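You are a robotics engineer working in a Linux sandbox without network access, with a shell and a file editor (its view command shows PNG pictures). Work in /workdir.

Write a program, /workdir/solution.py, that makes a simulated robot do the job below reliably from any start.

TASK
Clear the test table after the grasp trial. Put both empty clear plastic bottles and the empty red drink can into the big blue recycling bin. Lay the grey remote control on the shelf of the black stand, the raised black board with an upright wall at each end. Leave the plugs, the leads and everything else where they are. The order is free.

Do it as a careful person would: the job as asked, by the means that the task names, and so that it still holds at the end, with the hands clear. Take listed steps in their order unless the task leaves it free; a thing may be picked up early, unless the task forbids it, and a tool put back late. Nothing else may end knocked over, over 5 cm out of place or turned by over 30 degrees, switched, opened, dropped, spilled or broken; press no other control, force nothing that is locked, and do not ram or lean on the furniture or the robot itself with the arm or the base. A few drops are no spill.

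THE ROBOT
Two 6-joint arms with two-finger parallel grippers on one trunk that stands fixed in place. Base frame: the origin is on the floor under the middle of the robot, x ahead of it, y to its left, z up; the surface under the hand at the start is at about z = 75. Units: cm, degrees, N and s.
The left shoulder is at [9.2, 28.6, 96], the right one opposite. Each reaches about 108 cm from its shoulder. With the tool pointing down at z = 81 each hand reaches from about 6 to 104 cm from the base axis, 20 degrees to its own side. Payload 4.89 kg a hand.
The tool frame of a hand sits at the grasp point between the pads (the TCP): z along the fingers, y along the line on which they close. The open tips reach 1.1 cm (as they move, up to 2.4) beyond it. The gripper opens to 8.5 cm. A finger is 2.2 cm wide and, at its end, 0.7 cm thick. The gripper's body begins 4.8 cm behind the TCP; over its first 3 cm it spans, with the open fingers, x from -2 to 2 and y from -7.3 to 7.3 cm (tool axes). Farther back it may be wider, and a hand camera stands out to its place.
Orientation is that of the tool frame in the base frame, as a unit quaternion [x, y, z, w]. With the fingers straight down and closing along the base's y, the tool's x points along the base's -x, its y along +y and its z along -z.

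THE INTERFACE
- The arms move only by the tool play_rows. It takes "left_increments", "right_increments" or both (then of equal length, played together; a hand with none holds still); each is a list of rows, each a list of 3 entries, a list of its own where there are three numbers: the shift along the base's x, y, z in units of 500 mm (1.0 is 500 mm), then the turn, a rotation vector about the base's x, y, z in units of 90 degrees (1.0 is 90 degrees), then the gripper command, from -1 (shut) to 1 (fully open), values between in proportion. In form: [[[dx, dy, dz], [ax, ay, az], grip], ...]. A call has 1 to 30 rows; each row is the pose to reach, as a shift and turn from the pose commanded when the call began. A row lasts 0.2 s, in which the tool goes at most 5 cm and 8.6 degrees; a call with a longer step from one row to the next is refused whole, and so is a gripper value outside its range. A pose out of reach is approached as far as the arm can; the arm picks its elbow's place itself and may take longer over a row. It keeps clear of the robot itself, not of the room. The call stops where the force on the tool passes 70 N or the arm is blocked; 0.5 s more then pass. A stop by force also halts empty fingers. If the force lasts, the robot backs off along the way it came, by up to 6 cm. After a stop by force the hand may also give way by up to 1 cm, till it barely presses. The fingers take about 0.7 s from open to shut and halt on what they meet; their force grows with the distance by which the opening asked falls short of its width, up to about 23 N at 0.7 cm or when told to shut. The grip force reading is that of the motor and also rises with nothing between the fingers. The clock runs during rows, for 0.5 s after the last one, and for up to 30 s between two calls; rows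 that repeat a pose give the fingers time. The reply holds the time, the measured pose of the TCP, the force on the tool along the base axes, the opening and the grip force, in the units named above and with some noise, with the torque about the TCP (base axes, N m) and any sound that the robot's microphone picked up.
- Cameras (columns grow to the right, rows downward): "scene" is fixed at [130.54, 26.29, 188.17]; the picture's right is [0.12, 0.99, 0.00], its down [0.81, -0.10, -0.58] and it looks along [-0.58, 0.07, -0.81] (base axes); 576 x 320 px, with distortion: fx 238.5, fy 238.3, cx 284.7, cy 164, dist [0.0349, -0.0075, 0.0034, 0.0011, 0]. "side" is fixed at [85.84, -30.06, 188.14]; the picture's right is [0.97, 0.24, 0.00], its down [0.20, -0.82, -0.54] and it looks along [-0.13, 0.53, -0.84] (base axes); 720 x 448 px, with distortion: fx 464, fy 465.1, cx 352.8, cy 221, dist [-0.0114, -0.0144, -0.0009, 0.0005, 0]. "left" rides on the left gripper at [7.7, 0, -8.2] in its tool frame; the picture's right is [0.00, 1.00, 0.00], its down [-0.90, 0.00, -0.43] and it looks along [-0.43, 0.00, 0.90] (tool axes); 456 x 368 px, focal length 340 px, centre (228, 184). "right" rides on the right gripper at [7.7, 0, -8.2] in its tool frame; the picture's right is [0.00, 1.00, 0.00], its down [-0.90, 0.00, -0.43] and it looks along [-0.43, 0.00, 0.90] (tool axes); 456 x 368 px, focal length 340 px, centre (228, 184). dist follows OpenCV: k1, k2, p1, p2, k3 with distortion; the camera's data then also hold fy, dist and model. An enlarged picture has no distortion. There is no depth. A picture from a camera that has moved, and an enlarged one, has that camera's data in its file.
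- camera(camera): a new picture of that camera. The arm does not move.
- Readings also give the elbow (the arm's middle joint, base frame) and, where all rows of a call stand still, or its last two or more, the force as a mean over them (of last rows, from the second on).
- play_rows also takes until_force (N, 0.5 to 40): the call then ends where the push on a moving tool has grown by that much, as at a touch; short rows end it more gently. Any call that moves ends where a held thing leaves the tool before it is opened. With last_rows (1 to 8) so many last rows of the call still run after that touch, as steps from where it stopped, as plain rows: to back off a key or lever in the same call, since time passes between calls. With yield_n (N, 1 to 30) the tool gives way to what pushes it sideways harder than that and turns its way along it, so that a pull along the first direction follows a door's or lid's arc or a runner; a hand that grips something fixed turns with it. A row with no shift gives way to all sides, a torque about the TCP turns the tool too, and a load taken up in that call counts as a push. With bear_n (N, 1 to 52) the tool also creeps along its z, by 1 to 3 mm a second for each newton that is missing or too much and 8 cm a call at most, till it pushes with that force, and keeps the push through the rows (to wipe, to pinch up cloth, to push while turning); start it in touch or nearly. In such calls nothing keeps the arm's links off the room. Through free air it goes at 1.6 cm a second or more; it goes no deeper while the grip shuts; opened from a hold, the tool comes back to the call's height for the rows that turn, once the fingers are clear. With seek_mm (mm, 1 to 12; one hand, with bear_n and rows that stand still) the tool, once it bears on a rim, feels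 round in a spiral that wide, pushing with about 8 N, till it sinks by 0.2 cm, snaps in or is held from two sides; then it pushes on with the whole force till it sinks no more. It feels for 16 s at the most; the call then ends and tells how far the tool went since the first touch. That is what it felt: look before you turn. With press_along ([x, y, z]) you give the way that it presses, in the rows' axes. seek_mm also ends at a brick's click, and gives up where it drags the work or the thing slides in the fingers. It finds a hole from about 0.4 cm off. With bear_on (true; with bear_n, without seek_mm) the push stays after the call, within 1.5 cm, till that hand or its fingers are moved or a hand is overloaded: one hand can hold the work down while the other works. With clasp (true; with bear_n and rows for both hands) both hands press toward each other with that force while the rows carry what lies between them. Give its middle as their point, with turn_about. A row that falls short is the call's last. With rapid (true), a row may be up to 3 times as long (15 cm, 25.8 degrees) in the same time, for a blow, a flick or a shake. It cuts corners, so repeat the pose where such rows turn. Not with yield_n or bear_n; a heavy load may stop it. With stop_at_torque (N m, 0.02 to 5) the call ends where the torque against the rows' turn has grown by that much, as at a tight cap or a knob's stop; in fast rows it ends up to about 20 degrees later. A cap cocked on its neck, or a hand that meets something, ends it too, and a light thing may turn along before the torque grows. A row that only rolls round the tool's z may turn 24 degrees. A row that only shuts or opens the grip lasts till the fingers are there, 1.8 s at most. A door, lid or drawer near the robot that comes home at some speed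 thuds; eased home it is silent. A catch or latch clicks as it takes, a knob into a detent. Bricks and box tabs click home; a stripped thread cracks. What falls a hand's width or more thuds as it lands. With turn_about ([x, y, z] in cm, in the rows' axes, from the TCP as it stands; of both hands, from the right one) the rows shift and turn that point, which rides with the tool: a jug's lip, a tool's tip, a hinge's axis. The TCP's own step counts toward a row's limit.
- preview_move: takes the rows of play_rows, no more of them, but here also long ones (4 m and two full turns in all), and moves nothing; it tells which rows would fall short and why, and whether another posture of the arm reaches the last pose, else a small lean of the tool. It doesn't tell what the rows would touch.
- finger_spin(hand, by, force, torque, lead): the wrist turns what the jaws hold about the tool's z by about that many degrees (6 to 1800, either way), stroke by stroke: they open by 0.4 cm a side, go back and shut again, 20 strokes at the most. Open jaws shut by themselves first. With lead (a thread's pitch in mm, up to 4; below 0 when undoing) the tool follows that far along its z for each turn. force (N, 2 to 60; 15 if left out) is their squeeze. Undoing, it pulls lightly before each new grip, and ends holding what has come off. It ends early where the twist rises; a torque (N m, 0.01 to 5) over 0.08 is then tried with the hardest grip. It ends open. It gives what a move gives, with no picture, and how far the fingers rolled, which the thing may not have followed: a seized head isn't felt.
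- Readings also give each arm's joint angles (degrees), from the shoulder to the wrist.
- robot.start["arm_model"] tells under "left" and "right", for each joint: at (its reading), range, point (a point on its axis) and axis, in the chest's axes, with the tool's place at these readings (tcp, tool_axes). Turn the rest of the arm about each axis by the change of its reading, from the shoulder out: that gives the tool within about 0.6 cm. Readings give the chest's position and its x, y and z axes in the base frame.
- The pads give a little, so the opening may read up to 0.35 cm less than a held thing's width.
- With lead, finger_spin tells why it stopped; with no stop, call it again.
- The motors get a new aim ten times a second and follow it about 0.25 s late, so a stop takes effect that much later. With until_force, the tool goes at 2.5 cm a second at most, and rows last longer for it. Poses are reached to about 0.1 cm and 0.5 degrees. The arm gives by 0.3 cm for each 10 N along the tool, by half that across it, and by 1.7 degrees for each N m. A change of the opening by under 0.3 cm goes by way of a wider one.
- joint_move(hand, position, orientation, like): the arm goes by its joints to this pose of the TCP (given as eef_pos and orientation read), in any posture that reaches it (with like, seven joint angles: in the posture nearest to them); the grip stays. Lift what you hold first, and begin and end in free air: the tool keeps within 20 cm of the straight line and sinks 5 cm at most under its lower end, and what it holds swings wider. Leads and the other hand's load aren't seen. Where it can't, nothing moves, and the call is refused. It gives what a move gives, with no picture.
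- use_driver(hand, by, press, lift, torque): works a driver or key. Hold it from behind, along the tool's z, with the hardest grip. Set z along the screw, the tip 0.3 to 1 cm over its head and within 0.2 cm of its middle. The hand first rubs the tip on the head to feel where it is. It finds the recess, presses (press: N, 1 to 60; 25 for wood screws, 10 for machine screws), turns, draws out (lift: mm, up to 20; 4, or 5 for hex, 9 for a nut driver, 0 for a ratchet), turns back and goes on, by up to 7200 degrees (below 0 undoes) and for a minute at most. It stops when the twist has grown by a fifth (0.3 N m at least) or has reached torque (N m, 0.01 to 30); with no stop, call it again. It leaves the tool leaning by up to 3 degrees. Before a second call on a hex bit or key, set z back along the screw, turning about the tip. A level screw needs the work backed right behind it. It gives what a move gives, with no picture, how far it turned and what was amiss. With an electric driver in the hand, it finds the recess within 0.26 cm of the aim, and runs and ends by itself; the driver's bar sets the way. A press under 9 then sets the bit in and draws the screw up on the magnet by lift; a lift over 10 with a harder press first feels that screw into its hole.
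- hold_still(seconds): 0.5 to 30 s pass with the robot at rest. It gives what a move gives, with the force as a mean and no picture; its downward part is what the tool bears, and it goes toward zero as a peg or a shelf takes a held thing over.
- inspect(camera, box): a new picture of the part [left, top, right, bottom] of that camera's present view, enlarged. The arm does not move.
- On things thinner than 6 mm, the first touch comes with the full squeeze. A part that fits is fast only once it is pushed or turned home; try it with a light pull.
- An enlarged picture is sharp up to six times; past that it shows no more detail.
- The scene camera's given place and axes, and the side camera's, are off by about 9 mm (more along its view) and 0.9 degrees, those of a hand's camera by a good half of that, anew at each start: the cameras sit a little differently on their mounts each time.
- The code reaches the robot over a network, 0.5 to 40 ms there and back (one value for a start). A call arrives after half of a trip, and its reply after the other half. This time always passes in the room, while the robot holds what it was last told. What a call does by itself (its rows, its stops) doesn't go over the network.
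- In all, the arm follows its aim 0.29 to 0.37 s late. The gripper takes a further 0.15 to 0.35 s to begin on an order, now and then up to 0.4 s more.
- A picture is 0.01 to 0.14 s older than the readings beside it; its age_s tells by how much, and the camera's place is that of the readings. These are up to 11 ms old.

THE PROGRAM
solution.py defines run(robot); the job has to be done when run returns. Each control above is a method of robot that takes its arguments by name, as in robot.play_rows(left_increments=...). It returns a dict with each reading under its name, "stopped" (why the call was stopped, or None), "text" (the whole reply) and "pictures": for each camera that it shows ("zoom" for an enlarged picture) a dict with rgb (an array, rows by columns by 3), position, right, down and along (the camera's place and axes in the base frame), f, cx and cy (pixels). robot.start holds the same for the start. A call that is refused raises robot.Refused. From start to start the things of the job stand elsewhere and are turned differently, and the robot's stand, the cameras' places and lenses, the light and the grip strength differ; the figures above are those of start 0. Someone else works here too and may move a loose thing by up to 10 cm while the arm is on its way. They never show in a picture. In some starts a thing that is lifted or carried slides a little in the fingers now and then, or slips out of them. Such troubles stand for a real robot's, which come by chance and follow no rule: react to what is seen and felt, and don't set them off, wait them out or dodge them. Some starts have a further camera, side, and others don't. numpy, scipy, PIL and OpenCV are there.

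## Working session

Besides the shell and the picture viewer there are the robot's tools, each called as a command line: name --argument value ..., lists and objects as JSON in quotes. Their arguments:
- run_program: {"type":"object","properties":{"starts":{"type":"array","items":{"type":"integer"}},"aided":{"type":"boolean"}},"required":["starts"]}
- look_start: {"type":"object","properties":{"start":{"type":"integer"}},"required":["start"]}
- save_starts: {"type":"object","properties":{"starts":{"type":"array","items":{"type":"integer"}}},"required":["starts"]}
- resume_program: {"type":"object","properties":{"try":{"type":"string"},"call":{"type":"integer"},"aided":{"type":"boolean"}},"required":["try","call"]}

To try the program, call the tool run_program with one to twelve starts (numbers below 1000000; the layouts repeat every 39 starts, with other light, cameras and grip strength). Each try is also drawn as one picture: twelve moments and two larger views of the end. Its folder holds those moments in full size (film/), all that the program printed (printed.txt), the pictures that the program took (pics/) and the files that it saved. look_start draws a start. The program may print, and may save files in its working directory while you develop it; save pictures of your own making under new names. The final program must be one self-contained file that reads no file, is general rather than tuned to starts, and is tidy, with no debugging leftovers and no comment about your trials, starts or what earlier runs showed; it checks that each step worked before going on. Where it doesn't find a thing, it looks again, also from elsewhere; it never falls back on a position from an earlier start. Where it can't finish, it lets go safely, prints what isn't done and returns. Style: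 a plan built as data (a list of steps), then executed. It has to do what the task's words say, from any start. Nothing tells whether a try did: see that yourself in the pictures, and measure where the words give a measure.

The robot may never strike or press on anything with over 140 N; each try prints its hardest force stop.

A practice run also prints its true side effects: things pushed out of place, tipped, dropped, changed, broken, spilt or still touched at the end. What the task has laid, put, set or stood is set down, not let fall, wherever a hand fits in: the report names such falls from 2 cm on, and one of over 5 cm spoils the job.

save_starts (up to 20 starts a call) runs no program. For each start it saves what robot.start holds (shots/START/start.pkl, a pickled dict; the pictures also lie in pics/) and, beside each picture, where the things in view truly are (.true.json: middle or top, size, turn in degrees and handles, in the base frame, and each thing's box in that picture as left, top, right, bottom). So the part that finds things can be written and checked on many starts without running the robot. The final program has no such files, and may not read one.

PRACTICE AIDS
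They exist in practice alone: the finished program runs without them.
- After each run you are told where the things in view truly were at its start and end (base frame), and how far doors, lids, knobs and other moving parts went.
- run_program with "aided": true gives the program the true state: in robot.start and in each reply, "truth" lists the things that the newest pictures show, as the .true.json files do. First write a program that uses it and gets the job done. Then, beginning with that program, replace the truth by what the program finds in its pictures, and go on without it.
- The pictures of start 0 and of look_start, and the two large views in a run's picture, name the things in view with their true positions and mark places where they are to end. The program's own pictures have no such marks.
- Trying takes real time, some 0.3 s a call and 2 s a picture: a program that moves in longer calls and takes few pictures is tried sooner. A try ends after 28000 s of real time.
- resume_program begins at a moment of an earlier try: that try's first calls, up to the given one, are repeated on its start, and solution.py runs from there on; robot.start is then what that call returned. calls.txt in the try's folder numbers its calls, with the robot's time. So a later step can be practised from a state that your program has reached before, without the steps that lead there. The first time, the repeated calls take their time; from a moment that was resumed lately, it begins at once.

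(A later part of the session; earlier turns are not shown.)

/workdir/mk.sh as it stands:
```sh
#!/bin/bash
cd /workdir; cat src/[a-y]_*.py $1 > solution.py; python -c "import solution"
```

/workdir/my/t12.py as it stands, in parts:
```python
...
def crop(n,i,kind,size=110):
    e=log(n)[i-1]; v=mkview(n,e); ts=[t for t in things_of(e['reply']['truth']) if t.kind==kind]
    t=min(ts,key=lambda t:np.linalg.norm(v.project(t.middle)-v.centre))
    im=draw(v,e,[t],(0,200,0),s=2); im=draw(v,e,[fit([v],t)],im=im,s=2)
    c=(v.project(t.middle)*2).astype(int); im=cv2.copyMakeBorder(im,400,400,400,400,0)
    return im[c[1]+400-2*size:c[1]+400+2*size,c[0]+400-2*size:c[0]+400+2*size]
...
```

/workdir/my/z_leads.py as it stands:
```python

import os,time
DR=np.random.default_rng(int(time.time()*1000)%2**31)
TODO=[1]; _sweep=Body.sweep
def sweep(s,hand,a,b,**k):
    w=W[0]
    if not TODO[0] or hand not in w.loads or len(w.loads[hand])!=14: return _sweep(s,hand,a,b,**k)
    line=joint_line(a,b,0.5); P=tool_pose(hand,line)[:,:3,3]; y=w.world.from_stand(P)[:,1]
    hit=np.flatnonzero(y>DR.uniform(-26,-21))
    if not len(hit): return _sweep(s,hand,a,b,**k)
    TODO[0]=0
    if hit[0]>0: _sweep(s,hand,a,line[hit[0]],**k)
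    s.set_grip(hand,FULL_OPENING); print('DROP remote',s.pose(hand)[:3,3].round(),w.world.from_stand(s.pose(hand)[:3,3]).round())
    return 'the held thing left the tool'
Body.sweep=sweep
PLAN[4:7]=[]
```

View /workdir/runs/050_start37/film.png

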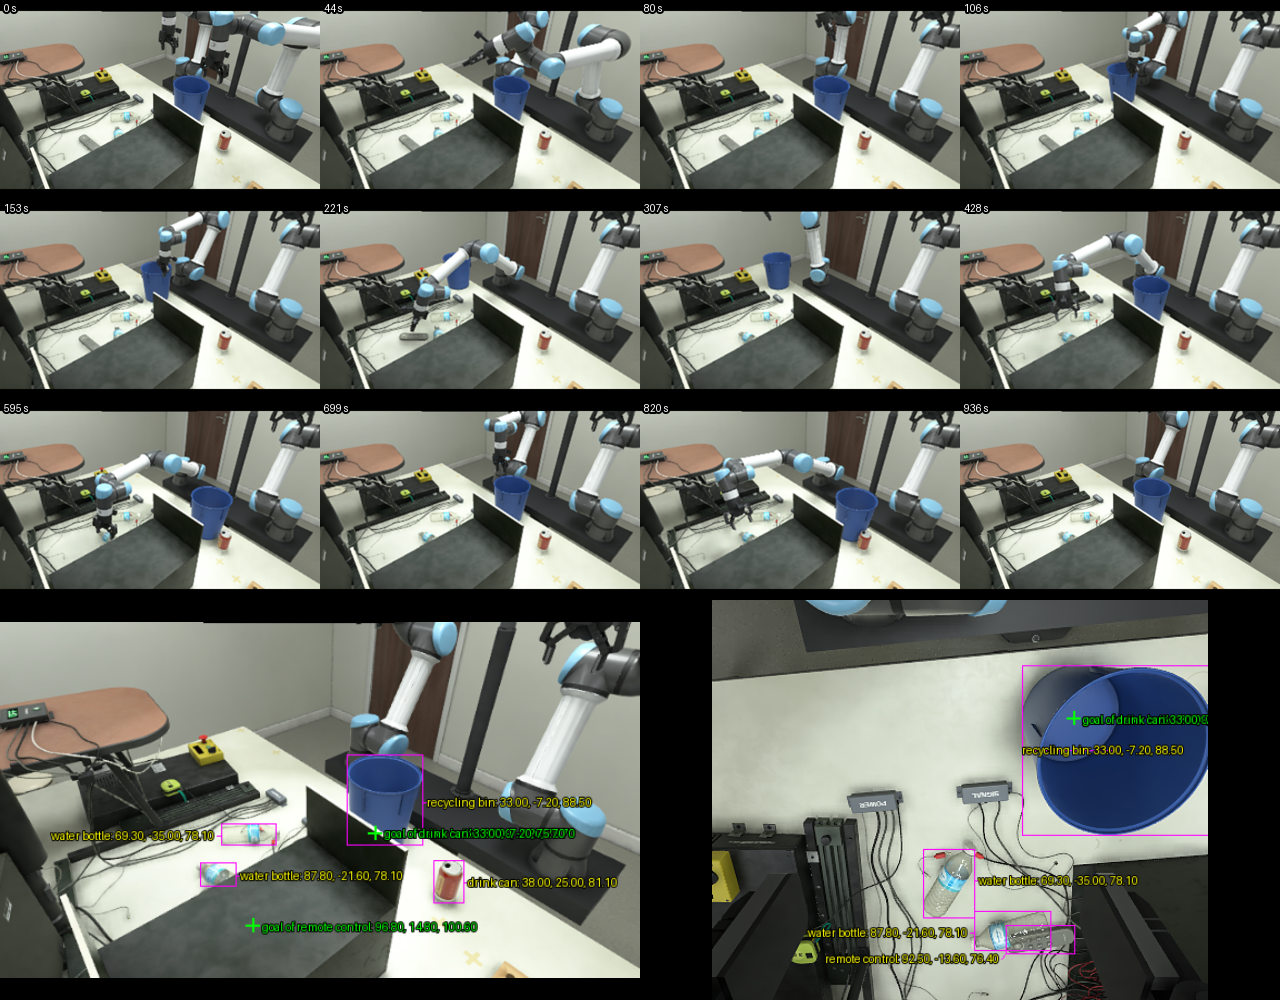

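```bash
cd /workdir && sed -i '/^PLAN\[4:7\]=\[\]/d' my/z_leads.py && ./mk.sh "my/z_log.py my/z_leads.py"
```

```text
(no output)
```

run_program --starts '[14,37,21,9,30]' --aided true

```text
start 14: the program ran to its end; ended at 798 s after 390 calls; force stops 0; side effects: none; picture: runs/051_start14/film.png
truly, at the start (base frame, cm): water bottle middle [69.4, -34.9, 78.1], turned -121.0 degrees; recycling bin middle [31.1, -4.3, 88.5], turned 88.0 degrees; water bottle middle [83.1, -19.7, 78.1], turned -21.0 degrees; drink can middle [28.4, 25.6, 81.1], turned -6.0 degrees; remote control middle [100.7, -28.5, 75.9], turned -66.0 degrees; black stand shelf top [96.8, 14.8, 100.6], turned -90.0 degrees
truly, at the end (base frame, cm): water bottle middle [35.6, -9.3, 85.5], turned 17.0 degrees; recycling bin middle [31.3, -4.5, 88.5], turned 88.0 degrees; water bottle middle [32.9, 0.4, 85.5], turned 121.0 degrees; drink can middle [26.3, -5.7, 81.5], turned 146.0 degrees; remote control middle [89.2, 13.6, 101.5], turned 79.0 degrees; black stand shelf top [96.8, 14.8, 100.6], turned -90.0 degrees
truly, parts that move: rail carriage slides from 0 (shut) to 90 (open) mm: 0 at the start, 0 to 0 on the way, 0 at the end; remote page four button slides from 0 (shut) to 1 (open) mm: -0 at the start, -0 to -0 on the way, -0 at the end; remote page two button slides from 0 (shut) to 1 (open) mm: -0 at the start, -0 to -0 on the way, -0 at the end; remote power button slides from 0 (shut) to 1 (open) mm: -0 at the start, -0 to -0 on the way, -0 at the end; remote page three button slides from 0 (shut) to 1 (open) mm: -0 at the start, -0 to -0 on the way, -0 at the end; remote page one button slides from 0 (shut) to 1 (open) mm: -0 at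 the start, -0 to -0 on the way, -0 at the end; remote dimmer button slides from 0 (shut) to 1 (open) mm: -0 at the start, -0 to -0 on the way, -0 at the end; remote brighter button slides from 0 (shut) to 1 (open) mm: -0 at the start, -0 to -0 on the way, -0 at the end
466 p86 DROP remote [ 92.  -6. 107.] [ -5. -21.  32.]
466 p86 the remote slipped out of the fingers; trying again
497 p94 the remote is out of reach; trying again
544 p103 the remote seems to have been moved; trying again
598 p114 the hand met something on its way in; trying again
654 p126 the hand met something on its way in; trying again
713 p137 the hand met something on its way in; trying again
728 p143 exam remote[93.9,-7.1,76.0]10 err 1.2 -0d t24
779 p155 touch 4.0 0.0
780 p155 the remote slipped out of the fingers; trying again
798 p157 All is done.

start 37: the program ran to its end; ended at 774 s after 337 calls; force stops 0; side effects: none; picture: runs/051_start37/film.png
truly, at the start (base frame, cm): water bottle middle [69.4, -34.9, 78.1], turned -121.0 degrees; recycling bin middle [31.1, -9.6, 88.5], turned -72.0 degrees; water bottle middle [83.1, -19.7, 78.1], turned -21.0 degrees; drink can middle [38.0, 25.0, 81.1], turned 5.0 degrees; remote control middle [98.8, -29.6, 75.9], turned -80.0 degrees; black stand shelf top [96.8, 14.8, 100.6], turned -90.0 degrees
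truly, at the end (base frame, cm): water bottle middle [32.7, -13.2, 85.5], turned -18.0 degrees; recycling bin middle [30.0, -9.6, 88.5], turned -75.0 degrees; water bottle middle [31.8, -4.6, 85.5], turned 116.0 degrees; drink can middle [24.0, -10.6, 81.5], turned -164.0 degrees; remote control middle [81.7, 15.3, 101.5], turned 85.0 degrees; black stand shelf top [96.8, 14.8, 100.6], turned -90.0 degrees
truly, parts that move: rail carriage slides from 0 (shut) to 90 (open) mm: 0 at the start, 0 to 0 on the way, 0 at the end; arm supply main switch turns from 0 (shut) to 90 (open) degrees: 0 at the start, 0 to 0 on the way, 0 at the end; remote page four button slides from 0 (shut) to 1 (open) mm: -0 at the start, -0 to -0 on the way, -0 at the end; remote page two button slides from 0 (shut) to 1 (open) mm: -0 at the start, -0 to -0 on the way, -0 at the end; remote dimmer button slides from 0 (shut) to 1 (open) mm: -0 at the start, -0 to -0 on the way, -0 at the end; remote page three button slides from 0 (shut) to 1 (open) mm: -0 at the start, -0 to -0 on the way, -0 at the end; remote page one button slides from 0 (shut) to 1 (open) mm: -0 at the start, -0 to -0 on the way, -0 at the end; remote brighter button slides from 0 (shut) to 1 (open) mm: -0 at the start, -0 to -0 on the way, -0 at the end
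433 p65 DROP remote [ 90.  -7. 108.] [ -7. -22.  33.]
433 p65 the remote slipped out of the fingers; trying again
551 p83 exam remote[87.9,-7.2,76.0]5 err 1.5 -2d t28
562 p86 the remote is out of reach; trying again
585 p87 exam remote[87.9,-7.2,76.0]7 err 1.5 0d t28
602 p90 the remote seems to have been moved; trying again
627 p94 the remote seems to have been moved; trying again
774 p109 All is done.

start 21: the program ran to its end; ended at 669 s after 315 calls; force stops 0; side effects: none; picture: runs/051_start21/film.png
truly, at the start (base frame, cm): water bottle middle [69.4, -64.9, 78.1], turned -121.0 degrees; recycling bin middle [32.0, -48.9, 88.5], turned -92.0 degrees; water bottle middle [83.1, -49.7, 78.1], turned -21.0 degrees; drink can middle [47.8, 6.0, 81.1], turned -39.0 degrees; remote control middle [98.3, -60.9, 75.9], turned 81.0 degrees; black stand shelf top [96.7, -15.2, 100.6], turned -90.0 degrees
truly, at the end (base frame, cm): water bottle middle [27.1, -48.3, 85.5], turned -95.0 degrees; recycling bin middle [32.1, -48.7, 88.5], turned -94.0 degrees; water bottle middle [34.6, -53.3, 85.5], turned 129.0 degrees; drink can middle [34.8, -44.4, 81.5], turned -12.0 degrees; remote control middle [92.2, -12.9, 101.5], turned -167.0 degrees; black stand shelf top [96.7, -15.2, 100.6], turned -90.0 degrees
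truly, parts that move: turntable run button slides from 0 (shut) to 2 (open) mm: -0 at the start, -0 to -0 on the way, -0 at the end; rail carriage slides from 0 (shut) to 90 (open) mm: 0 at the start, 0 to 0 on the way, 0 at the end; remote brighter button slides from 0 (shut) to 1 (open) mm: -0 at the start, -0 to -0 on the way, -0 at the end; remote page one button slides from 0 (shut) to 1 (open) mm: -0 at the start, -0 to -0 on the way, -0 at the end; remote power button slides from 0 (shut) to 1 (open) mm: -0 at the start, -0 to -0 on the way, -0 at the end; remote page three button slides from 0 (shut) to 1 (open) mm: -0 at the start, -0 to -0 on the way, -0 at the end; remote dimmer button slides from 0 (shut) to 1 (open) mm: -0 at the start, -0 to -0 on the way, -0 at the end; remote page two button slides from 0 (shut) to 1 (open) mm: -0 at the start, -0 to -0 on the way, -0 at the end
532 p85 DROP remote [ 92. -37. 106.] [ -5. -22.  31.]
532 p85 the remote slipped out of the fingers; trying again
549 p90 the remote is out of reach; trying again
669 p102 All is done.

start 9: the program ran to its end; ended at 923 s after 439 calls; force stops 0; side effects: none; picture: runs/051_start9/film.png
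truly, at the start (base frame, cm): water bottle middle [69.4, -4.9, 78.1], turned -121.0 degrees; recycling bin middle [32.4, 28.3, 88.5], turned 164.0 degrees; water bottle middle [83.1, 10.3, 78.1], turned -21.0 degrees; drink can middle [25.4, 60.0, 81.1], turned -109.0 degrees; remote control middle [95.4, -8.0, 75.9], turned 5.0 degrees; black stand shelf top [96.8, 44.8, 100.6], turned -90.0 degrees
truly, at the end (base frame, cm): water bottle middle [32.2, 33.6, 85.5], turned -100.0 degrees; recycling bin middle [32.3, 28.2, 88.5], turned 168.0 degrees; water bottle middle [36.3, 25.9, 85.5], turned -105.0 degrees; drink can middle [27.9, 26.1, 81.5], turned -135.0 degrees; remote control middle [82.3, 44.7, 101.5], turned 72.0 degrees; black stand shelf top [96.8, 44.8, 100.6], turned -90.0 degrees
truly, parts that move: rail carriage slides from 0 (shut) to 90 (open) mm: 0 at the start, 0 to 0 on the way, 0 at the end; arm supply main switch turns from 0 (shut) to 90 (open) degrees: 0 at the start, 0 to 0 on the way, 0 at the end; remote page three button slides from 0 (shut) to 1 (open) mm: -0 at the start, -0 to -0 on the way, -0 at the end; remote page one button slides from 0 (shut) to 1 (open) mm: -0 at the start, -0 to -0 on the way, -0 at the end; remote brighter button slides from 0 (shut) to 1 (open) mm: -0 at the start, -0 to -0 on the way, -0 at the end; remote page four button slides from 0 (shut) to 1 (open) mm: -0 at the start, -0 to -0 on the way, -0 at the end; remote page two button slides from 0 (shut) to 1 (open) mm: -0 at the start, -0 to -0 on the way, -0 at the end; remote dimmer button slides from 0 (shut) to 1 (open) mm: -0 at the start, -0 to -0 on the way, -0 at the end
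147 p31 the can seems to have been moved; trying again
184 p36 the can slipped out of the fingers; trying again
675 p111 DROP remote [ 62.  20. 113.] [-36. -25.  38.]
675 p111 the remote slipped out of the fingers; trying again
742 p116 takeover True left [49. 38. 98.] 25.2 5.32
923 p139 All is done.

start 30: the program ran to its end; ended at 649 s after 310 calls; force stops 0; side effects: none; picture: runs/051_start30/film.png
truly, at the start (base frame, cm): water bottle middle [69.4, -74.9, 78.1], turned -121.0 degrees; recycling bin middle [31.5, -57.8, 88.5], turned -80.0 degrees; water bottle middle [83.1, -59.7, 78.1], turned -21.0 degrees; drink can middle [39.8, 1.3, 81.1], turned 43.0 degrees; remote control middle [101.2, -76.7, 75.9], turned -176.0 degrees; black stand shelf top [96.7, -25.2, 100.6], turned -90.0 degrees
truly, at the end (base frame, cm): water bottle middle [26.5, -56.8, 85.5], turned -6.0 degrees; recycling bin middle [31.5, -58.0, 88.5], turned -79.0 degrees; water bottle middle [33.1, -62.6, 85.5], turned 106.0 degrees; drink can middle [34.9, -54.2, 81.5], turned 45.0 degrees; remote control middle [99.7, -27.5, 101.5], turned -180.0 degrees; black stand shelf top [96.7, -25.2, 100.6], turned -90.0 degrees
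truly, parts that move: turntable run button slides from 0 (shut) to 2 (open) mm: -0 at the start, -0 to -0 on the way, -0 at the end; rail carriage slides from 0 (shut) to 90 (open) mm: 0 at the start, 0 to 0 on the way, 0 at the end; remote power button slides from 0 (shut) to 1 (open) mm: -0 at the start, -0 to -0 on the way, -0 at the end; remote page two button slides from 0 (shut) to 1 (open) mm: -0 at the start, -0 to -0 on the way, -0 at the end; remote dimmer button slides from 0 (shut) to 1 (open) mm: -0 at the start, -0 to -0 on the way, -0 at the end; remote page one button slides from 0 (shut) to 1 (open) mm: -0 at the start, -0 to -0 on the way, -0 at the end; remote brighter button slides from 0 (shut) to 1 (open) mm: -0 at the start, -0 to -0 on the way, -0 at the end; remote page four button slides from 0 (shut) to 1 (open) mm: -0 at the start, -0 to -0 on the way, -0 at the end
451 p74 the remote seems to have been moved; trying again
495 p80 DROP remote [102. -47. 107.] [  5. -22.  32.]
495 p80 the remote slipped out of the fingers; trying again
510 p84 search remote[101.1,-50.3,76.0]7 err 2.4 -10d t6
524 p88 the remote is out of reach; trying again
649 p100 All is done.
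```

```bash
cd /workdir && ./mk.sh && cp solution.py my/solution_052.py && wc solution.py && awk 'length>128' solution.py | wc -l && grep -nE "open\(|pickle|truth|debug|TODO" solution.py; python -m pyflakes solution.py 2>&1 | head; head -40 solution.py; md5sum solution.py
```

```text
 1975 11717 96116 solution.py
0
python3.13: No module named pyflakes
"""Clears the test table: the bottles and the can go into the recycling bin, the remote onto the stand's shelf.

The things are found by fitting their shapes to the cameras' pictures. All motions are planned against a model of the
room, and every step is checked by sight or by touch and done again where it did not work. PLAN lists the steps.
"""
import itertools
from dataclasses import dataclass, field, replace
from functools import partial

import cv2
import numpy as np
from scipy.optimize import minimize
from scipy.spatial.transform import Rotation

# ---------------------------------------------------------------- geometry (cm, degrees, N)

X, Y, Z = np.eye(3)


def unit(v):
    return v / np.maximum(np.linalg.norm(v, axis=-1, keepdims=True), 1e-9)


def dot(a, b):
    return (a * b).sum(-1)


def level(heading):
    """The level unit vector with this heading."""
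    a = np.radians(heading)
    return np.stack([np.cos(a), np.sin(a), np.zeros_like(a)], -1)


def frame(origin, x, z):
    """4x4 poses from origins and x and z axes."""
    origin, x, z = np.broadcast_arrays(np.asarray(origin, float), x, z)
    pose = np.zeros(origin.shape[:-1] + (4, 4))
    pose[..., :3, :] = np.stack([x, np.cross(z, x), z, origin], -1)
    pose[..., 3, 3] = 1
    return pose
b6186c266410eec7925aece5bcb8f30a  solution.py
```

run_program --starts '[83,84,85,86,87,88,89,90,91,92,93,119]'

```text
start 83: the program ran to its end; ended at 663 s after 320 calls; force stops 0; side effects: none; picture: runs/052_start83/film.png
truly, at the start (base frame, cm): water bottle middle [69.4, -34.9, 78.1], turned -121.0 degrees; recycling bin middle [32.1, -0.9, 88.5], turned 83.0 degrees; water bottle middle [83.1, -19.7, 78.1], turned -21.0 degrees; drink can middle [56.1, 21.3, 81.1], turned -26.0 degrees; remote control middle [105.4, -31.1, 75.9], turned 73.0 degrees; black stand shelf top [96.8, 14.8, 100.6], turned -90.0 degrees
truly, at the end (base frame, cm): water bottle middle [37.4, 2.6, 85.5], turned -161.0 degrees; recycling bin middle [32.1, -0.9, 88.5], turned 83.0 degrees; water bottle middle [32.4, -5.5, 85.5], turned -136.0 degrees; drink can middle [27.8, 1.7, 81.5], turned 16.0 degrees; remote control middle [82.3, 15.1, 101.5], turned 84.0 degrees; black stand shelf top [96.8, 14.8, 100.6], turned -90.0 degrees
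truly, parts that move: remote page three button slides from 0 (shut) to 1 (open) mm: -0 at the start, -0 to -0 on the way, -0 at the end; arm supply main switch turns from 0 (shut) to 90 (open) degrees: 0 at the start, 0 to 0 on the way, 0 at the end; rail carriage slides from 0 (shut) to 90 (open) mm: 0 at the start, 0 to 0 on the way, 0 at the end; red stop knob slides from 0 (shut) to 6 (open) mm: 0 at the start, 0 to 0 on the way, 0 at the end; remote page one button slides from 0 (shut) to 1 (open) mm: -0 at the start, -0 to -0 on the way, -0 at the end; remote brighter button slides from 0 (shut) to 1 (open) mm: -0 at the start, -0 to -0 on the way, -0 at the end; remote page four button slides from 0 (shut) to 1 (open) mm: -0 at the start, -0 to -0 on the way, -0 at the end; remote page two button slides from 0 (shut) to 1 (open) mm: -0 at the start, -0 to -0 on the way, -0 at the end
the bottle slipped out of the fingers; trying again
the hand met something on its way in; trying again
All is done.

start 84: the program ran to its end; ended at 737 s after 338 calls; force stops 0; side effects: none; picture: runs/052_start84/film.png
truly, at the start (base frame, cm): water bottle middle [69.4, 5.1, 78.1], turned -121.0 degrees; recycling bin middle [33.1, 28.5, 88.5], turned -16.0 degrees; water bottle middle [83.1, 20.3, 78.1], turned -21.0 degrees; drink can middle [24.4, 56.7, 81.1], turned 138.0 degrees; remote control middle [101.2, 11.7, 75.9], turned 38.0 degrees; black stand shelf top [96.8, 54.8, 100.6], turned -90.0 degrees
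truly, at the end (base frame, cm): water bottle middle [37.5, 25.9, 85.5], turned 90.0 degrees; recycling bin middle [33.1, 28.6, 88.5], turned -11.0 degrees; water bottle middle [33.4, 33.7, 85.5], turned 120.0 degrees; drink can middle [28.3, 26.1, 81.5], turned -165.0 degrees; remote control middle [87.4, 54.6, 101.5], turned -72.0 degrees; black stand shelf top [96.8, 54.8, 100.6], turned -90.0 degrees
truly, parts that move: remote page three button slides from 0 (shut) to 1 (open) mm: -0 at the start, -0 to -0 on the way, -0 at the end; rail carriage slides from 0 (shut) to 90 (open) mm: 0 at the start, 0 to 0 on the way, 0 at the end; remote page four button slides from 0 (shut) to 1 (open) mm: -0 at the start, -0 to -0 on the way, -0 at the end; remote page one button slides from 0 (shut) to 1 (open) mm: -0 at the start, -0 to -0 on the way, -0 at the end; remote page two button slides from 0 (shut) to 1 (open) mm: -0 at the start, -0 to -0 on the way, -0 at the end; remote brighter button slides from 0 (shut) to 1 (open) mm: -0 at the start, -0 to -0 on the way, -0 at the end; remote dimmer button slides from 0 (shut) to 1 (open) mm: -0 at the start, -0 to -0 on the way, -0 at the end; remote power button slides from 0 (shut) to 1 (open) mm: -0 at the start, -0 to -0 on the way, -0 at the end
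the can slipped out of the fingers; trying again
All is done.

start 85: the program ran to its end; ended at 711 s after 323 calls; force stops 0; side effects: none; picture: runs/052_start85/film.png
truly, at the start (base frame, cm): water bottle middle [69.4, 5.1, 78.1], turned -121.0 degrees; recycling bin middle [35.1, 28.5, 88.5], turned -85.0 degrees; water bottle middle [83.1, 20.3, 78.1], turned -21.0 degrees; drink can middle [29.5, 72.1, 81.1], turned 59.0 degrees; remote control middle [105.7, 12.3, 75.9], turned -78.0 degrees; black stand shelf top [96.8, 54.8, 100.6], turned -90.0 degrees
truly, at the end (base frame, cm): water bottle middle [39.5, 24.9, 85.5], turned 55.0 degrees; recycling bin middle [34.6, 28.8, 88.5], turned -78.0 degrees; water bottle middle [34.8, 33.8, 85.5], turned 121.0 degrees; drink can middle [30.6, 25.7, 81.5], turned -164.0 degrees; remote control middle [86.8, 55.3, 101.5], turned -48.0 degrees; black stand shelf top [96.8, 54.8, 100.6], turned -90.0 degrees
truly, parts that move: rail carriage slides from 0 (shut) to 90 (open) mm: 0 at the start, 0 to 0 on the way, 0 at the end; remote page four button slides from 0 (shut) to 1 (open) mm: -0 at the start, -0 to -0 on the way, -0 at the end; remote page two button slides from 0 (shut) to 1 (open) mm: -0 at the start, -0 to -0 on the way, -0 at the end; remote dimmer button slides from 0 (shut) to 1 (open) mm: -0 at the start, -0 to -0 on the way, -0 at the end; remote power button slides from 0 (shut) to 1 (open) mm: -0 at the start, -0 to -0 on the way, -0 at the end; remote page one button slides from 0 (shut) to 1 (open) mm: -0 at the start, -0 to -0 on the way, -0 at the end; remote page three button slides from 0 (shut) to 1 (open) mm: -0 at the start, -0 to -0 on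 the way, -0 at the end; remote brighter button slides from 0 (shut) to 1 (open) mm: -0 at the start, -0 to -0 on the way, -0 at the end
the can slipped out of the fingers; trying again
All is done.

start 86: the program ran to its end; ended at 497 s after 222 calls; force stops 0; side effects: none; picture: runs/052_start86/film.png
truly, at the start (base frame, cm): water bottle middle [69.4, -34.9, 78.1], turned -121.0 degrees; recycling bin middle [30.5, -4.0, 88.5], turned -170.0 degrees; water bottle middle [83.1, -19.7, 78.1], turned -21.0 degrees; drink can middle [34.7, 35.2, 81.1], turned -35.0 degrees; remote control middle [103.2, -26.7, 75.9], turned -117.0 degrees; black stand shelf top [96.8, 14.8, 100.6], turned -90.0 degrees
truly, at the end (base frame, cm): water bottle middle [35.5, -0.8, 85.5], turned 148.0 degrees; recycling bin middle [30.5, -4.0, 88.5], turned -170.0 degrees; water bottle middle [30.7, -9.0, 85.5], turned -30.0 degrees; drink can middle [26.5, -1.6, 81.5], turned -15.0 degrees; remote control middle [82.2, 15.0, 101.5], turned -96.0 degrees; black stand shelf top [96.8, 14.8, 100.6], turned -90.0 degrees
truly, parts that move: turntable run button slides from 0 (shut) to 2 (open) mm: -0 at the start, -0 to -0 on the way, -0 at the end; rail carriage slides from 0 (shut) to 90 (open) mm: 0 at the start, 0 to 0 on the way, 0 at the end; remote power button slides from 0 (shut) to 1 (open) mm: -0 at the start, -0 to -0 on the way, -0 at the end; remote dimmer button slides from 0 (shut) to 1 (open) mm: -0 at the start, -0 to -0 on the way, -0 at the end; remote page two button slides from 0 (shut) to 1 (open) mm: -0 at the start, -0 to -0 on the way, -0 at the end; remote page four button slides from 0 (shut) to 1 (open) mm: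 -0 at the start, -0 to -0 on the way, -0 at the end; remote page one button slides from 0 (shut) to 1 (open) mm: -0 at the start, -0 to -0 on the way, -0 at the end; remote page three button slides from 0 (shut) to 1 (open) mm: -0 at the start, -0 to -0 on the way, -0 at the end
All is done.

start 87: the program ran to its end; ended at 700 s after 324 calls; force stops 0; side effects: none; picture: runs/052_start87/film.png
truly, at the start (base frame, cm): water bottle middle [69.4, -4.9, 78.1], turned -121.0 degrees; recycling bin middle [32.4, 28.3, 88.5], turned 164.0 degrees; water bottle middle [83.1, 10.3, 78.1], turned -21.0 degrees; drink can middle [25.4, 60.0, 81.1], turned -109.0 degrees; remote control middle [95.4, -8.0, 75.9], turned 5.0 degrees; black stand shelf top [96.8, 44.8, 100.6], turned -90.0 degrees
truly, at the end (base frame, cm): water bottle middle [36.4, 26.3, 85.5], turned 65.0 degrees; recycling bin middle [32.1, 28.6, 88.5], turned 169.0 degrees; water bottle middle [32.1, 34.1, 85.5], turned -154.0 degrees; drink can middle [27.1, 25.7, 81.5], turned -14.0 degrees; remote control middle [87.1, 41.9, 101.5], turned 12.0 degrees; black stand shelf top [96.8, 44.8, 100.6], turned -90.0 degrees
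truly, parts that move: rail carriage slides from 0 (shut) to 90 (open) mm: 0 at the start, 0 to 0 on the way, 0 at the end; arm supply main switch turns from 0 (shut) to 90 (open) degrees: 0 at the start, 0 to 0 on the way, 0 at the end; remote page three button slides from 0 (shut) to 1 (open) mm: -0 at the start, -0 to -0 on the way, -0 at the end; remote page four button slides from 0 (shut) to 1 (open) mm: -0 at the start, -0 to -0 on the way, -0 at the end; remote page one button slides from 0 (shut) to 1 (open) mm: -0 at the start, -0 to -0 on the way, -0 at the end; remote page two button slides from 0 (shut) to 1 (open) mm: -0 at the start, -0 to -0 on the way, -0 at the end; remote brighter button slides from 0 (shut) to 1 (open) mm: -0 at the start, -0 to -0 on the way, -0 at the end; remote dimmer button slides from 0 (shut) to 1 (open) mm: -0 at the start, -0 to -0 on the way, -0 at the end
All is done.

start 88: the program ran to its end; ended at 516 s after 249 calls; force stops 0; side effects: none; picture: runs/052_start88/film.png
truly, at the start (base frame, cm): water bottle middle [69.4, -39.9, 78.1], turned -121.0 degrees; recycling bin middle [33.9, -8.5, 88.5], turned -1.0 degrees; water bottle middle [83.1, -24.7, 78.1], turned -21.0 degrees; drink can middle [61.6, 32.3, 81.1], turned -125.0 degrees; remote control middle [102.2, -37.8, 75.9], turned 127.0 degrees; black stand shelf top [96.8, 9.8, 100.6], turned -90.0 degrees
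truly, at the end (base frame, cm): water bottle middle [37.0, -11.6, 85.5], turned 60.0 degrees; recycling bin middle [33.9, -8.5, 88.5], turned -1.0 degrees; water bottle middle [36.1, -3.9, 85.5], turned 120.0 degrees; drink can middle [29.0, -9.2, 81.5], turned 70.0 degrees; remote control middle [82.0, 9.7, 101.5], turned -108.0 degrees; black stand shelf top [96.8, 9.8, 100.6], turned -90.0 degrees
truly, parts that move: turntable run button slides from 0 (shut) to 2 (open) mm: -0 at the start, -0 to -0 on the way, -0 at the end; turntable platter turns from 0 (shut) to 360 (open) degrees: 0 at the start, 0 to 0 on the way, 0 at the end; rail carriage slides from 0 (shut) to 90 (open) mm: 0 at the start, 0 to 0 on the way, 0 at the end; remote power button slides from 0 (shut) to 1 (open) mm: -0 at the start, -0 to -0 on the way, -0 at the end; remote brighter button slides from 0 (shut) to 1 (open) mm: -0 at the start, -0 to -0 on the way, -0 at the end; remote dimmer button slides from 0 (shut) to 1 (open) mm: -0 at the start, -0 to -0 on the way, -0 at the end; remote page one button slides from 0 (shut) to 1 (open) mm: -0 at the start, -0 to -0 on the way, -0 at the end; remote page two button slides from 0 (shut) to 1 (open) mm: -0 at the start, -0 to -0 on the way, -0 at the end
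the bottle seems to have been moved; trying again
All is done.

start 89: the program ran to its end; ended at 572 s after 267 calls; force stops 0; side effects: none; picture: runs/052_start89/film.png
truly, at the start (base frame, cm): water bottle middle [69.4, -39.9, 78.1], turned -121.0 degrees; recycling bin middle [31.1, -15.6, 88.5], turned -86.0 degrees; water bottle middle [83.1, -24.7, 78.1], turned -21.0 degrees; drink can middle [34.5, 19.7, 81.1], turned 99.0 degrees; remote control middle [98.0, -34.8, 75.9], turned -111.0 degrees; black stand shelf top [96.8, 9.8, 100.6], turned -90.0 degrees
truly, at the end (base frame, cm): water bottle middle [35.8, -18.9, 85.5], turned 97.0 degrees; recycling bin middle [31.6, -15.7, 88.5], turned -79.0 degrees; water bottle middle [32.6, -10.7, 85.5], turned 124.0 degrees; drink can middle [27.5, -18.0, 81.5], turned -42.0 degrees; remote control middle [82.4, 10.0, 101.5], turned -108.0 degrees; black stand shelf top [96.8, 9.8, 100.6], turned -90.0 degrees
truly, parts that move: rail carriage slides from 0 (shut) to 90 (open) mm: 0 at the start, 0 to 0 on the way, 0 at the end; remote page four button slides from 0 (shut) to 1 (open) mm: -0 at the start, -0 to -0 on the way, -0 at the end; remote page two button slides from 0 (shut) to 1 (open) mm: -0 at the start, -0 to -0 on the way, -0 at the end; remote dimmer button slides from 0 (shut) to 1 (open) mm: -0 at the start, -0 to -0 on the way, -0 at the end; remote power button slides from 0 (shut) to 1 (open) mm: -0 at the start, -0 to -0 on the way, -0 at the end; remote page three button slides from 0 (shut) to 1 (open) mm: -0 at the start, -0 to -0 on the way, -0 at the end; remote page one button slides from 0 (shut) to 1 (open) mm: -0 at the start, -0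 to -0 on the way, -0 at the end; remote brighter button slides from 0 (shut) to 1 (open) mm: -0 at the start, -0 to -0 on the way, -0 at the end
All is done.

start 90: the program ran to its end; ended at 505 s after 233 calls; force stops 0; side effects: none; picture: runs/052_start90/film.png
truly, at the start (base frame, cm): water bottle middle [69.4, -39.9, 78.1], turned -121.0 degrees; recycling bin middle [36.0, -4.7, 88.5], turned -88.0 degrees; water bottle middle [83.1, -24.7, 78.1], turned -21.0 degrees; drink can middle [54.8, 34.7, 81.1], turned -65.0 degrees; remote control middle [107.0, -31.8, 75.9], turned -99.0 degrees; black stand shelf top [96.8, 9.8, 100.6], turned -90.0 degrees
truly, at the end (base frame, cm): water bottle middle [39.2, -7.7, 85.5], turned -109.0 degrees; recycling bin middle [36.0, -4.7, 88.5], turned -88.0 degrees; water bottle middle [37.4, 0.1, 85.5], turned 120.0 degrees; drink can middle [32.0, -5.9, 81.5], turned 118.0 degrees; remote control middle [82.5, 9.9, 101.5], turned -108.0 degrees; black stand shelf top [96.8, 9.8, 100.6], turned -90.0 degrees
truly, parts that move: turntable run button slides from 0 (shut) to 2 (open) mm: -0 at the start, -0 to -0 on the way, -0 at the end; turntable platter turns from 0 (shut) to 360 (open) degrees: 0 at the start, 0 to 0 on the way, 0 at the end; rail carriage slides from 0 (shut) to 90 (open) mm: 0 at the start, 0 to 0 on the way, 0 at the end; remote page four button slides from 0 (shut) to 1 (open) mm: -0 at the start, -0 to -0 on the way, -0 at the end; remote power button slides from 0 (shut) to 1 (open) mm: -0 at the start, -0 to -0 on the way, -0 at the end; remote page two button slides from 0 (shut) to 1 (open) mm: -0 at the start, -0 to -0 on the way, -0 at the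 end; remote dimmer button slides from 0 (shut) to 1 (open) mm: -0 at the start, -0 to -0 on the way, -0 at the end; remote page one button slides from 0 (shut) to 1 (open) mm: -0 at the start, -0 to -0 on the way, -0 at the end
the can seems to have been moved; trying again
All is done.

start 91: the program ran to its end; ended at 478 s after 234 calls; force stops 0; side effects: none; picture: runs/052_start91/film.png
truly, at the start (base frame, cm): water bottle middle [69.4, -34.9, 78.1], turned -121.0 degrees; recycling bin middle [31.7, -1.4, 88.5], turned 25.0 degrees; water bottle middle [83.1, -19.7, 78.1], turned -21.0 degrees; drink can middle [65.4, 12.1, 81.1], turned -7.0 degrees; remote control middle [98.3, -29.9, 75.9], turned -93.0 degrees; black stand shelf top [96.8, 14.8, 100.6], turned -90.0 degrees
truly, at the end (base frame, cm): water bottle middle [35.1, -5.1, 85.5], turned 46.0 degrees; recycling bin middle [31.7, -1.4, 88.5], turned 25.0 degrees; water bottle middle [33.0, 3.5, 85.5], turned 121.0 degrees; drink can middle [26.8, -2.9, 81.5], turned -158.0 degrees; remote control middle [82.1, 12.5, 101.5], turned -120.0 degrees; black stand shelf top [96.8, 14.8, 100.6], turned -90.0 degrees
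truly, parts that move: rail carriage slides from 0 (shut) to 90 (open) mm: 0 at the start, 0 to 0 on the way, 0 at the end; remote dimmer button slides from 0 (shut) to 1 (open) mm: -0 at the start, -0 to -0 on the way, -0 at the end; remote page two button slides from 0 (shut) to 1 (open) mm: -0 at the start, -0 to -0 on the way, -0 at the end; remote page four button slides from 0 (shut) to 1 (open) mm: -0 at the start, -0 to -0 on the way, -0 at the end; remote page three button slides from 0 (shut) to 1 (open) mm: -0 at the start, -0 to -0 on the way, -0 at the end; remote page one button slides from 0 (shut) to 1 (open) mm: -0 at the start, -0 to -0 on the way, -0 at the end; remote brighter button slides from 0 (shut) to 1 (open) mm: -0 at the start, -0 to -0 on the way, -0 at the end; remote power button slides from 0 (shut) to 1 (open) mm: -0 at the start, -0 to -0 on the way, -0 at the end
All is done.

start 92: the program ran to its end; ended at 534 s after 249 calls; force stops 0; side effects: none; picture: runs/052_start92/film.png
truly, at the start (base frame, cm): water bottle middle [69.4, -34.9, 78.1], turned -121.0 degrees; recycling bin middle [31.1, -4.3, 88.5], turned 88.0 degrees; water bottle middle [83.1, -19.7, 78.1], turned -21.0 degrees; drink can middle [28.4, 25.6, 81.1], turned -6.0 degrees; remote control middle [100.7, -28.5, 75.9], turned -66.0 degrees; black stand shelf top [96.8, 14.8, 100.6], turned -90.0 degrees
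truly, at the end (base frame, cm): water bottle middle [32.8, 0.1, 85.5], turned -179.0 degrees; recycling bin middle [31.1, -4.3, 88.5], turned 88.0 degrees; water bottle middle [35.1, -7.9, 85.5], turned 0.0 degrees; drink can middle [26.1, -5.2, 81.5], turned 150.0 degrees; remote control middle [82.1, 12.1, 101.5], turned 60.0 degrees; black stand shelf top [96.8, 14.8, 100.6], turned -90.0 degrees
truly, parts that move: rail carriage slides from 0 (shut) to 90 (open) mm: 0 at the start, 0 to 0 on the way, 0 at the end; remote power button slides from 0 (shut) to 1 (open) mm: -0 at the start, -0 to -0 on the way, -0 at the end; remote page four button slides from 0 (shut) to 1 (open) mm: -0 at the start, -0 to -0 on the way, -0 at the end; remote page two button slides from 0 (shut) to 1 (open) mm: -0 at the start, -0 to -0 on the way, -0 at the end; remote page three button slides from 0 (shut) to 1 (open) mm: -0 at the start, -0 to -0 on the way, -0 at the end; remote page one button slides from 0 (shut) to 1 (open) mm: -0 at the start, -0 to -0 on the way, -0 at the end; remote dimmer button slides from 0 (shut) to 1 (open) mm: -0 at the start, -0 to -0 on the way, -0 at the end; remote brighter button slides from 0 (shut) to 1 (open) mm: -0 at the start, -0 to -0 on the way, -0 at the end
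All is done.

start 93: the program ran to its end; ended at 709 s after 342 calls; force stops 0; side effects: none; picture: runs/052_start93/film.png
truly, at the start (base frame, cm): water bottle middle [69.4, -34.9, 78.1], turned -121.0 degrees; recycling bin middle [35.2, -25.0, 88.5], turned 166.0 degrees; water bottle middle [83.1, -19.7, 78.1], turned -21.0 degrees; drink can middle [51.5, 22.0, 81.1], turned -102.0 degrees; remote control middle [103.8, -31.5, 75.9], turned -68.0 degrees; black stand shelf top [96.8, 14.8, 100.6], turned -90.0 degrees
truly, at the end (base frame, cm): water bottle middle [37.3, -29.6, 85.5], turned 49.0 degrees; recycling bin middle [34.4, -24.7, 88.5], turned 169.0 degrees; water bottle middle [36.5, -20.2, 85.5], turned 42.0 degrees; drink can middle [29.7, -24.9, 81.5], turned 97.0 degrees; remote control middle [82.6, 15.2, 101.5], turned 84.0 degrees; black stand shelf top [96.8, 14.8, 100.6], turned -90.0 degrees
truly, parts that move: rail carriage slides from 0 (shut) to 90 (open) mm: 0 at the start, 0 to 0 on the way, 0 at the end; arm supply main switch turns from 0 (shut) to 90 (open) degrees: 0 at the start, 0 to 0 on the way, 0 at the end; remote page four button slides from 0 (shut) to 1 (open) mm: -0 at the start, -0 to -0 on the way, -0 at the end; remote page two button slides from 0 (shut) to 1 (open) mm: -0 at the start, -0 to -0 on the way, -0 at the end; remote page three button slides from 0 (shut) to 1 (open) mm: -0 at the start, -0 to -0 on the way, -0 at the end; remote dimmer button slides from 0 (shut) to 1 (open) mm: -0 at the start, -0 to -0 on the way, -0 at the end; remote page one button slides from 0 (shut) to 1 (open) mm: -0 at the start, -0 to -0 on the way, -0 at the end; remote brighter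 button slides from 0 (shut) to 1 (open) mm: -0 at the start, -0 to -0 on the way, -0 at the end
the remote seems to have been moved; trying again
All is done.

start 119: the simulator could not run this start; take another
```

```bash
cd /workdir && ls runs/052_start83 runs/052_start83/film | head -40; python - <<'EOF'
from PIL import Image, ImageDraw
import glob
fs=sorted(glob.glob('runs/052_start*/film.png'))
W=Image.new('RGB',(4*480,3*300))
for i,f in enumerate(fs):
    im=Image.open(f).convert('RGB').crop((0,600,640,1000)).resize((480,300))
    ImageDraw.Draw(im).text((4,2),f.split('/')[1],fill='yellow')
    W.paste(im,(i%4*480,i//4*300))
W.save('my/m.png')
EOF
cat runs/052_start83/printed.txt; grep -nE "left the tool|changed by|thud" runs/052_start83/calls.txt | cut -c1-220 | head -40
```

```text
runs/052_start83:
calls.txt
film
film.png
pics
printed.txt
solution.py

runs/052_start83/film:
00_0s.png
01_27s.png
02_58s.png
03_88s.png
04_116s.png
05_152s.png
06_215s.png
07_271s.png
08_343s.png
09_431s.png
10_537s.png
11_663s.png
the bottle slipped out of the fingers; trying again
the hand met something on its way in; trying again
All is done.
```

View /workdir/my/m.png

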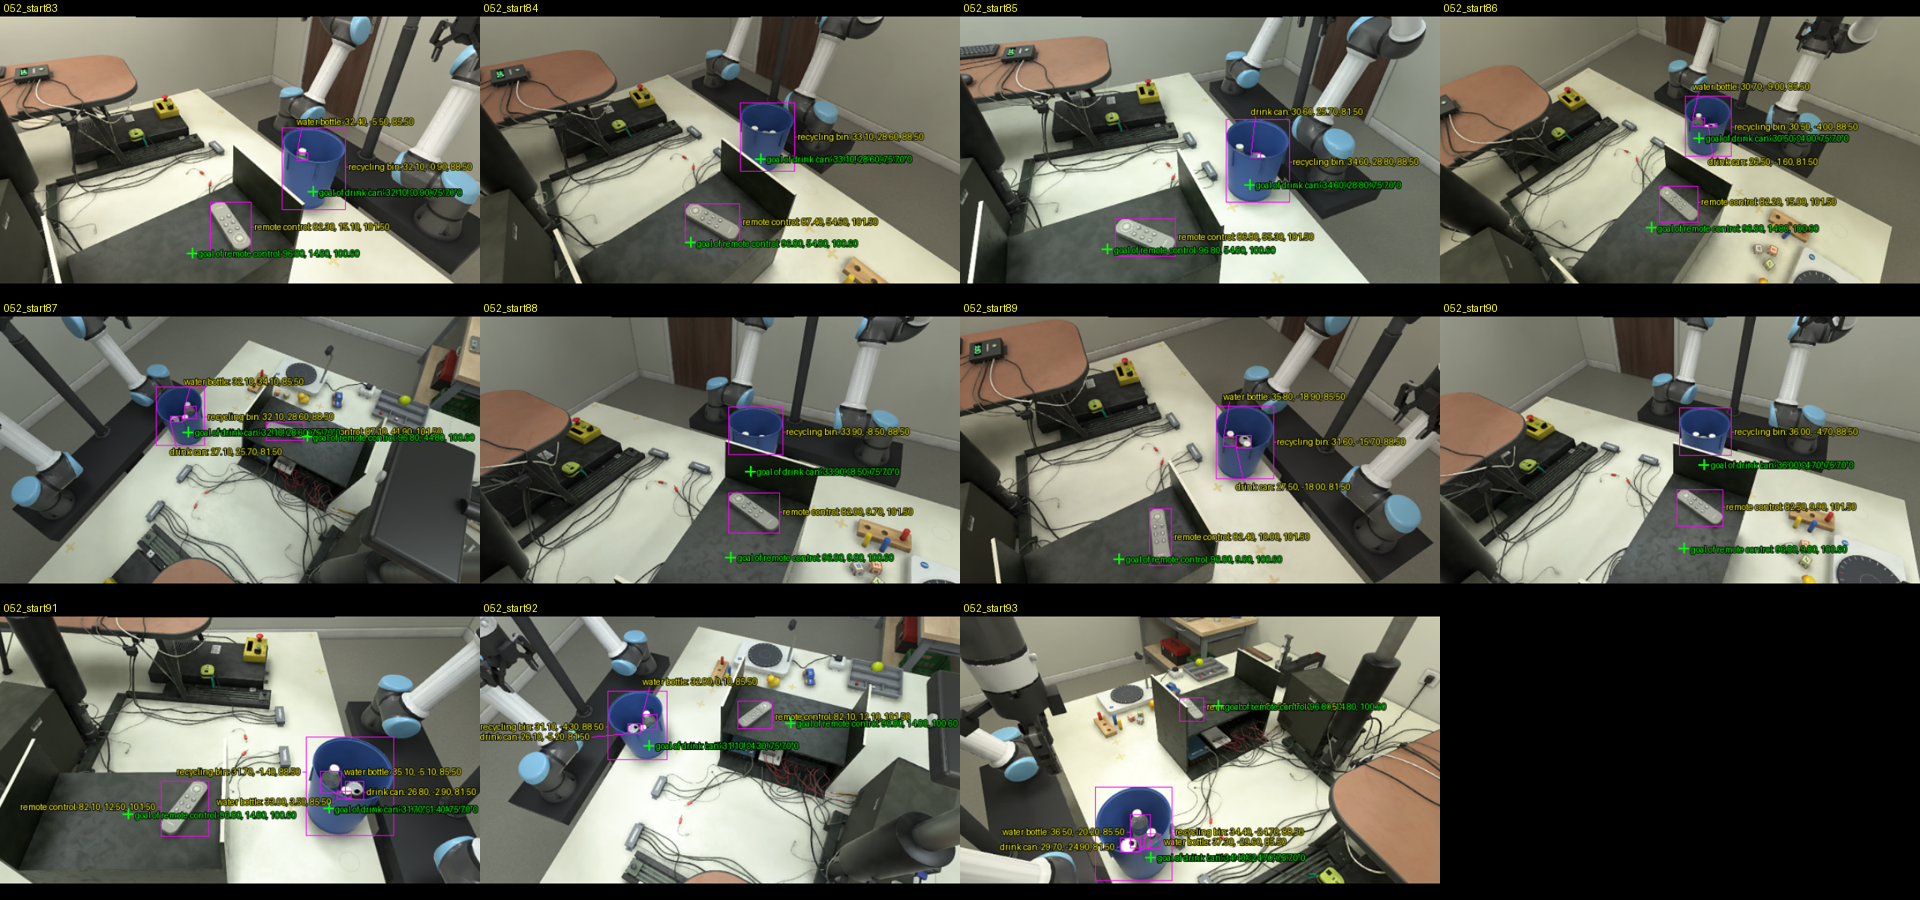

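```bash
cd /workdir && head -5 runs/052_start83/calls.txt | cut -c1-250; grep -n "stop" runs/052_start83/calls.txt | cut -c1-200 | head -40; ls runs/052_start83/pics | wc -l; cat my/pm2.py
```

```text
1 2.5 s play_rows
2 5.6 s play_rows
3 7.9 s play_rows
4 7.9 s camera
5 10.4 s play_rows
240
import sys,cv2,numpy as np,glob
ims=[]
for spec in sys.argv[1:]:
    run,nums=spec.split(':')
    for n in nums.split(','):
        for f in glob.glob(f'/workdir/runs/{run}/pics/{int(n):03d}_*.png'):
            im=cv2.resize(cv2.imread(f),(456,368)); cv2.putText(im,f"{run} {f.split('/')[-1]}",(5,18),0,0.5,(0,0,255),2); ims.append(im)
while len(ims)%3: ims.append(0*ims[0])
cv2.imwrite('/workdir/m.png',np.vstack([np.hstack(ims[i:i+3]) for i in range(0,len(ims),3)]))
```

```bash
cd /workdir && awk '$4=="camera"||$4=="inspect"{n++; printf "%s@%s:%s#%d ", $1,$2,substr($4,1,1),n} $4=="hold_still"{printf "[HOLD %s@%s] ",$1,$2}' runs/052_start83/calls.txt | fold -w 200; echo; ls runs/052_start83/pics | grep png | tr '\n' ' ' | cut -c1-2500
```

```text
4@7.9:c#1 6@10.5:c#2 9@15.5:c#3 11@18.1:c#4 13@21.0:c#5 15@24.2:c#6 17@27.4:c#7 18@27.4:c#8 19@27.5:i#9 21@31.5:c#10 22@31.7:i#11 24@35.5:c#12 25@35.6:c#13 26@35.7:i#14 28@42.1:c#15 30@45.9:c#16 33@54
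.5:c#17 37@63.2:c#18 39@66.7:i#19 41@68.9:c#20 42@70.4:i#21 43@75.3:i#22 47@87.5:i#23 50@91.6:i#24 53@97.2:i#25 54@97.4:c#26 [HOLD 57@105.0] [HOLD 59@107.5] 63@113.3:i#27 65@115.6:i#28 67@117.7:i#29 7
1@124.1:i#30 79@151.7:c#31 80@151.9:i#32 82@157.0:c#33 83@157.9:i#34 86@170.8:i#35 87@171.1:c#36 [HOLD 90@178.9] 96@190.7:c#37 97@191.5:i#38 101@203.7:i#39 102@203.9:c#40 107@216.1:c#41 108@217.6:i#42
 111@225.8:i#43 112@226.1:c#44 [HOLD 115@233.7] 120@244.4:i#45 122@249.3:i#46 128@262.9:i#47 130@265.0:i#48 132@267.1:i#49 136@273.1:c#50 137@274.9:i#51 140@281.0:i#52 142@286.2:i#53 144@290.0:i#54 14
6@292.2:i#55 147@292.4:c#56 [HOLD 150@301.0] 153@305.1:i#57 155@307.3:i#58 160@315.5:i#59 169@344.4:c#60 170@344.4:i#61 173@352.2:c#62 176@360.9:c#63 178@363.5:c#64 181@369.4:c#65 182@369.8:i#66 185@3
77.2:i#67 186@377.2:c#68 [HOLD 189@385.1] 194@394.8:i#69 196@397.9:i#70 198@400.9:i#71 204@413.4:i#72 207@417.6:c#73 208@418.4:i#74 212@430.9:i#75 214@432.8:i#76 215@433.0:c#77 [HOLD 218@441.8] 221@44
6.8:i#78 223@449.1:i#79 225@451.4:i#80 227@453.4:i#81 231@460.9:i#82 240@488.4:c#83 241@488.5:i#84 245@501.6:i#85 247@507.7:i#86 249@513.6:c#87 250@513.8:i#88 252@520.7:i#89 254@525.7:i#90 256@530.3:i
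#91 258@536.9:i#92 260@542.6:i#93 262@548.4:i#94 263@548.5:c#95 268@560.4:i#96 270@563.6:i#97 272@566.8:i#98 275@572.0:c#99 276@572.1:i#100 277@575.8:i#101 279@579.8:i#102 281@583.6:i#103 283@588.8:i#
104 285@594.1:i#105 287@599.0:i#106 288@599.1:c#107 [HOLD 291@607.2] 294@612.8:i#108 296@614.8:i#109 298@616.8:i#110 300@619.3:i#111 302@621.8:i#112 306@628.6:i#113 308@634.0:i#114 314@646.6:i#115 318
@654.8:c#116 
000_left.png 000_right.png 000_scene.png 000_side.png 005_left.png 007_left.png 011_right.png 013_right.png 016_right.png 018_right.png 021_left.png 022_right.png 023_zoom.png 025_right.png 026_zoom.png 029_left.png 030_right.png 031_zoom.png 034_left.png 036_left.png 040_left.png 045_left.png 048_zoom.png 050_left.png 051_zoom.png 052_zoom.png 059_zoom.png 062_zoom.png 066_zoom.png 067_right.png 078_zoom.png 081_zoom.png 083_zoom.png 088_zoom.png 099_right.png 100_zoom.png 102_right.png 103_zoom.png 107_zoom.png 108_right.png 119_right.png 120_zoom.png 125_zoom.png 126_right.png 132_right.png 133_zoom.png 136_zoom.png 137_right.png 147_zoom.png 149_zoom.png 156_zoom.png 158_zoom.png 160_zoom.png 165_right.png 166_zoom.png 169_zoom.png 172_zoom.png 174_zoom.png 176_zoom.png 177_right.png 184_zoom.png 186_zoom.png 191_zoom.png 202_right.png 203_zoom.png 206_right.png 210_right.png 212_right.png 215_right.png 216_zoom.png 219_zoom.png 220_right.png 229_zoom.png 231_zoom.png 233_zoom.png 240_zoom.png 243_right.png 244_zoom.png 249_zoom.png 251_zoom.png 252_left.png 258_zoom.png 260_zoom.png 262_zoom.png 264_zoom.png 269_zoom.png 279_left.png 280_zoom.png 284_zoom.png 287_zoom.png 289_right.png 290_zoom.png 292_zoom.png 294_zoom.png 296_zoom.png 299_zoom.png 301_zoom.png 303_zoom.png 304_right.png 309_zoom.png 311_zoom.png 314_zoom.png 317_right.png 318_zoom.png 319_zoom.png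 321_zoom.png 323_zoom.png 325_zoom.png 327_zoom.png 330_zoom.png 331_right.png 337_zoom.png 339_zoom.png 341_zoom.png 343_zoom.png 345_zoom.png 349_zoom.png 352_zoom.png 358_zoom.png 362_right.png 
```

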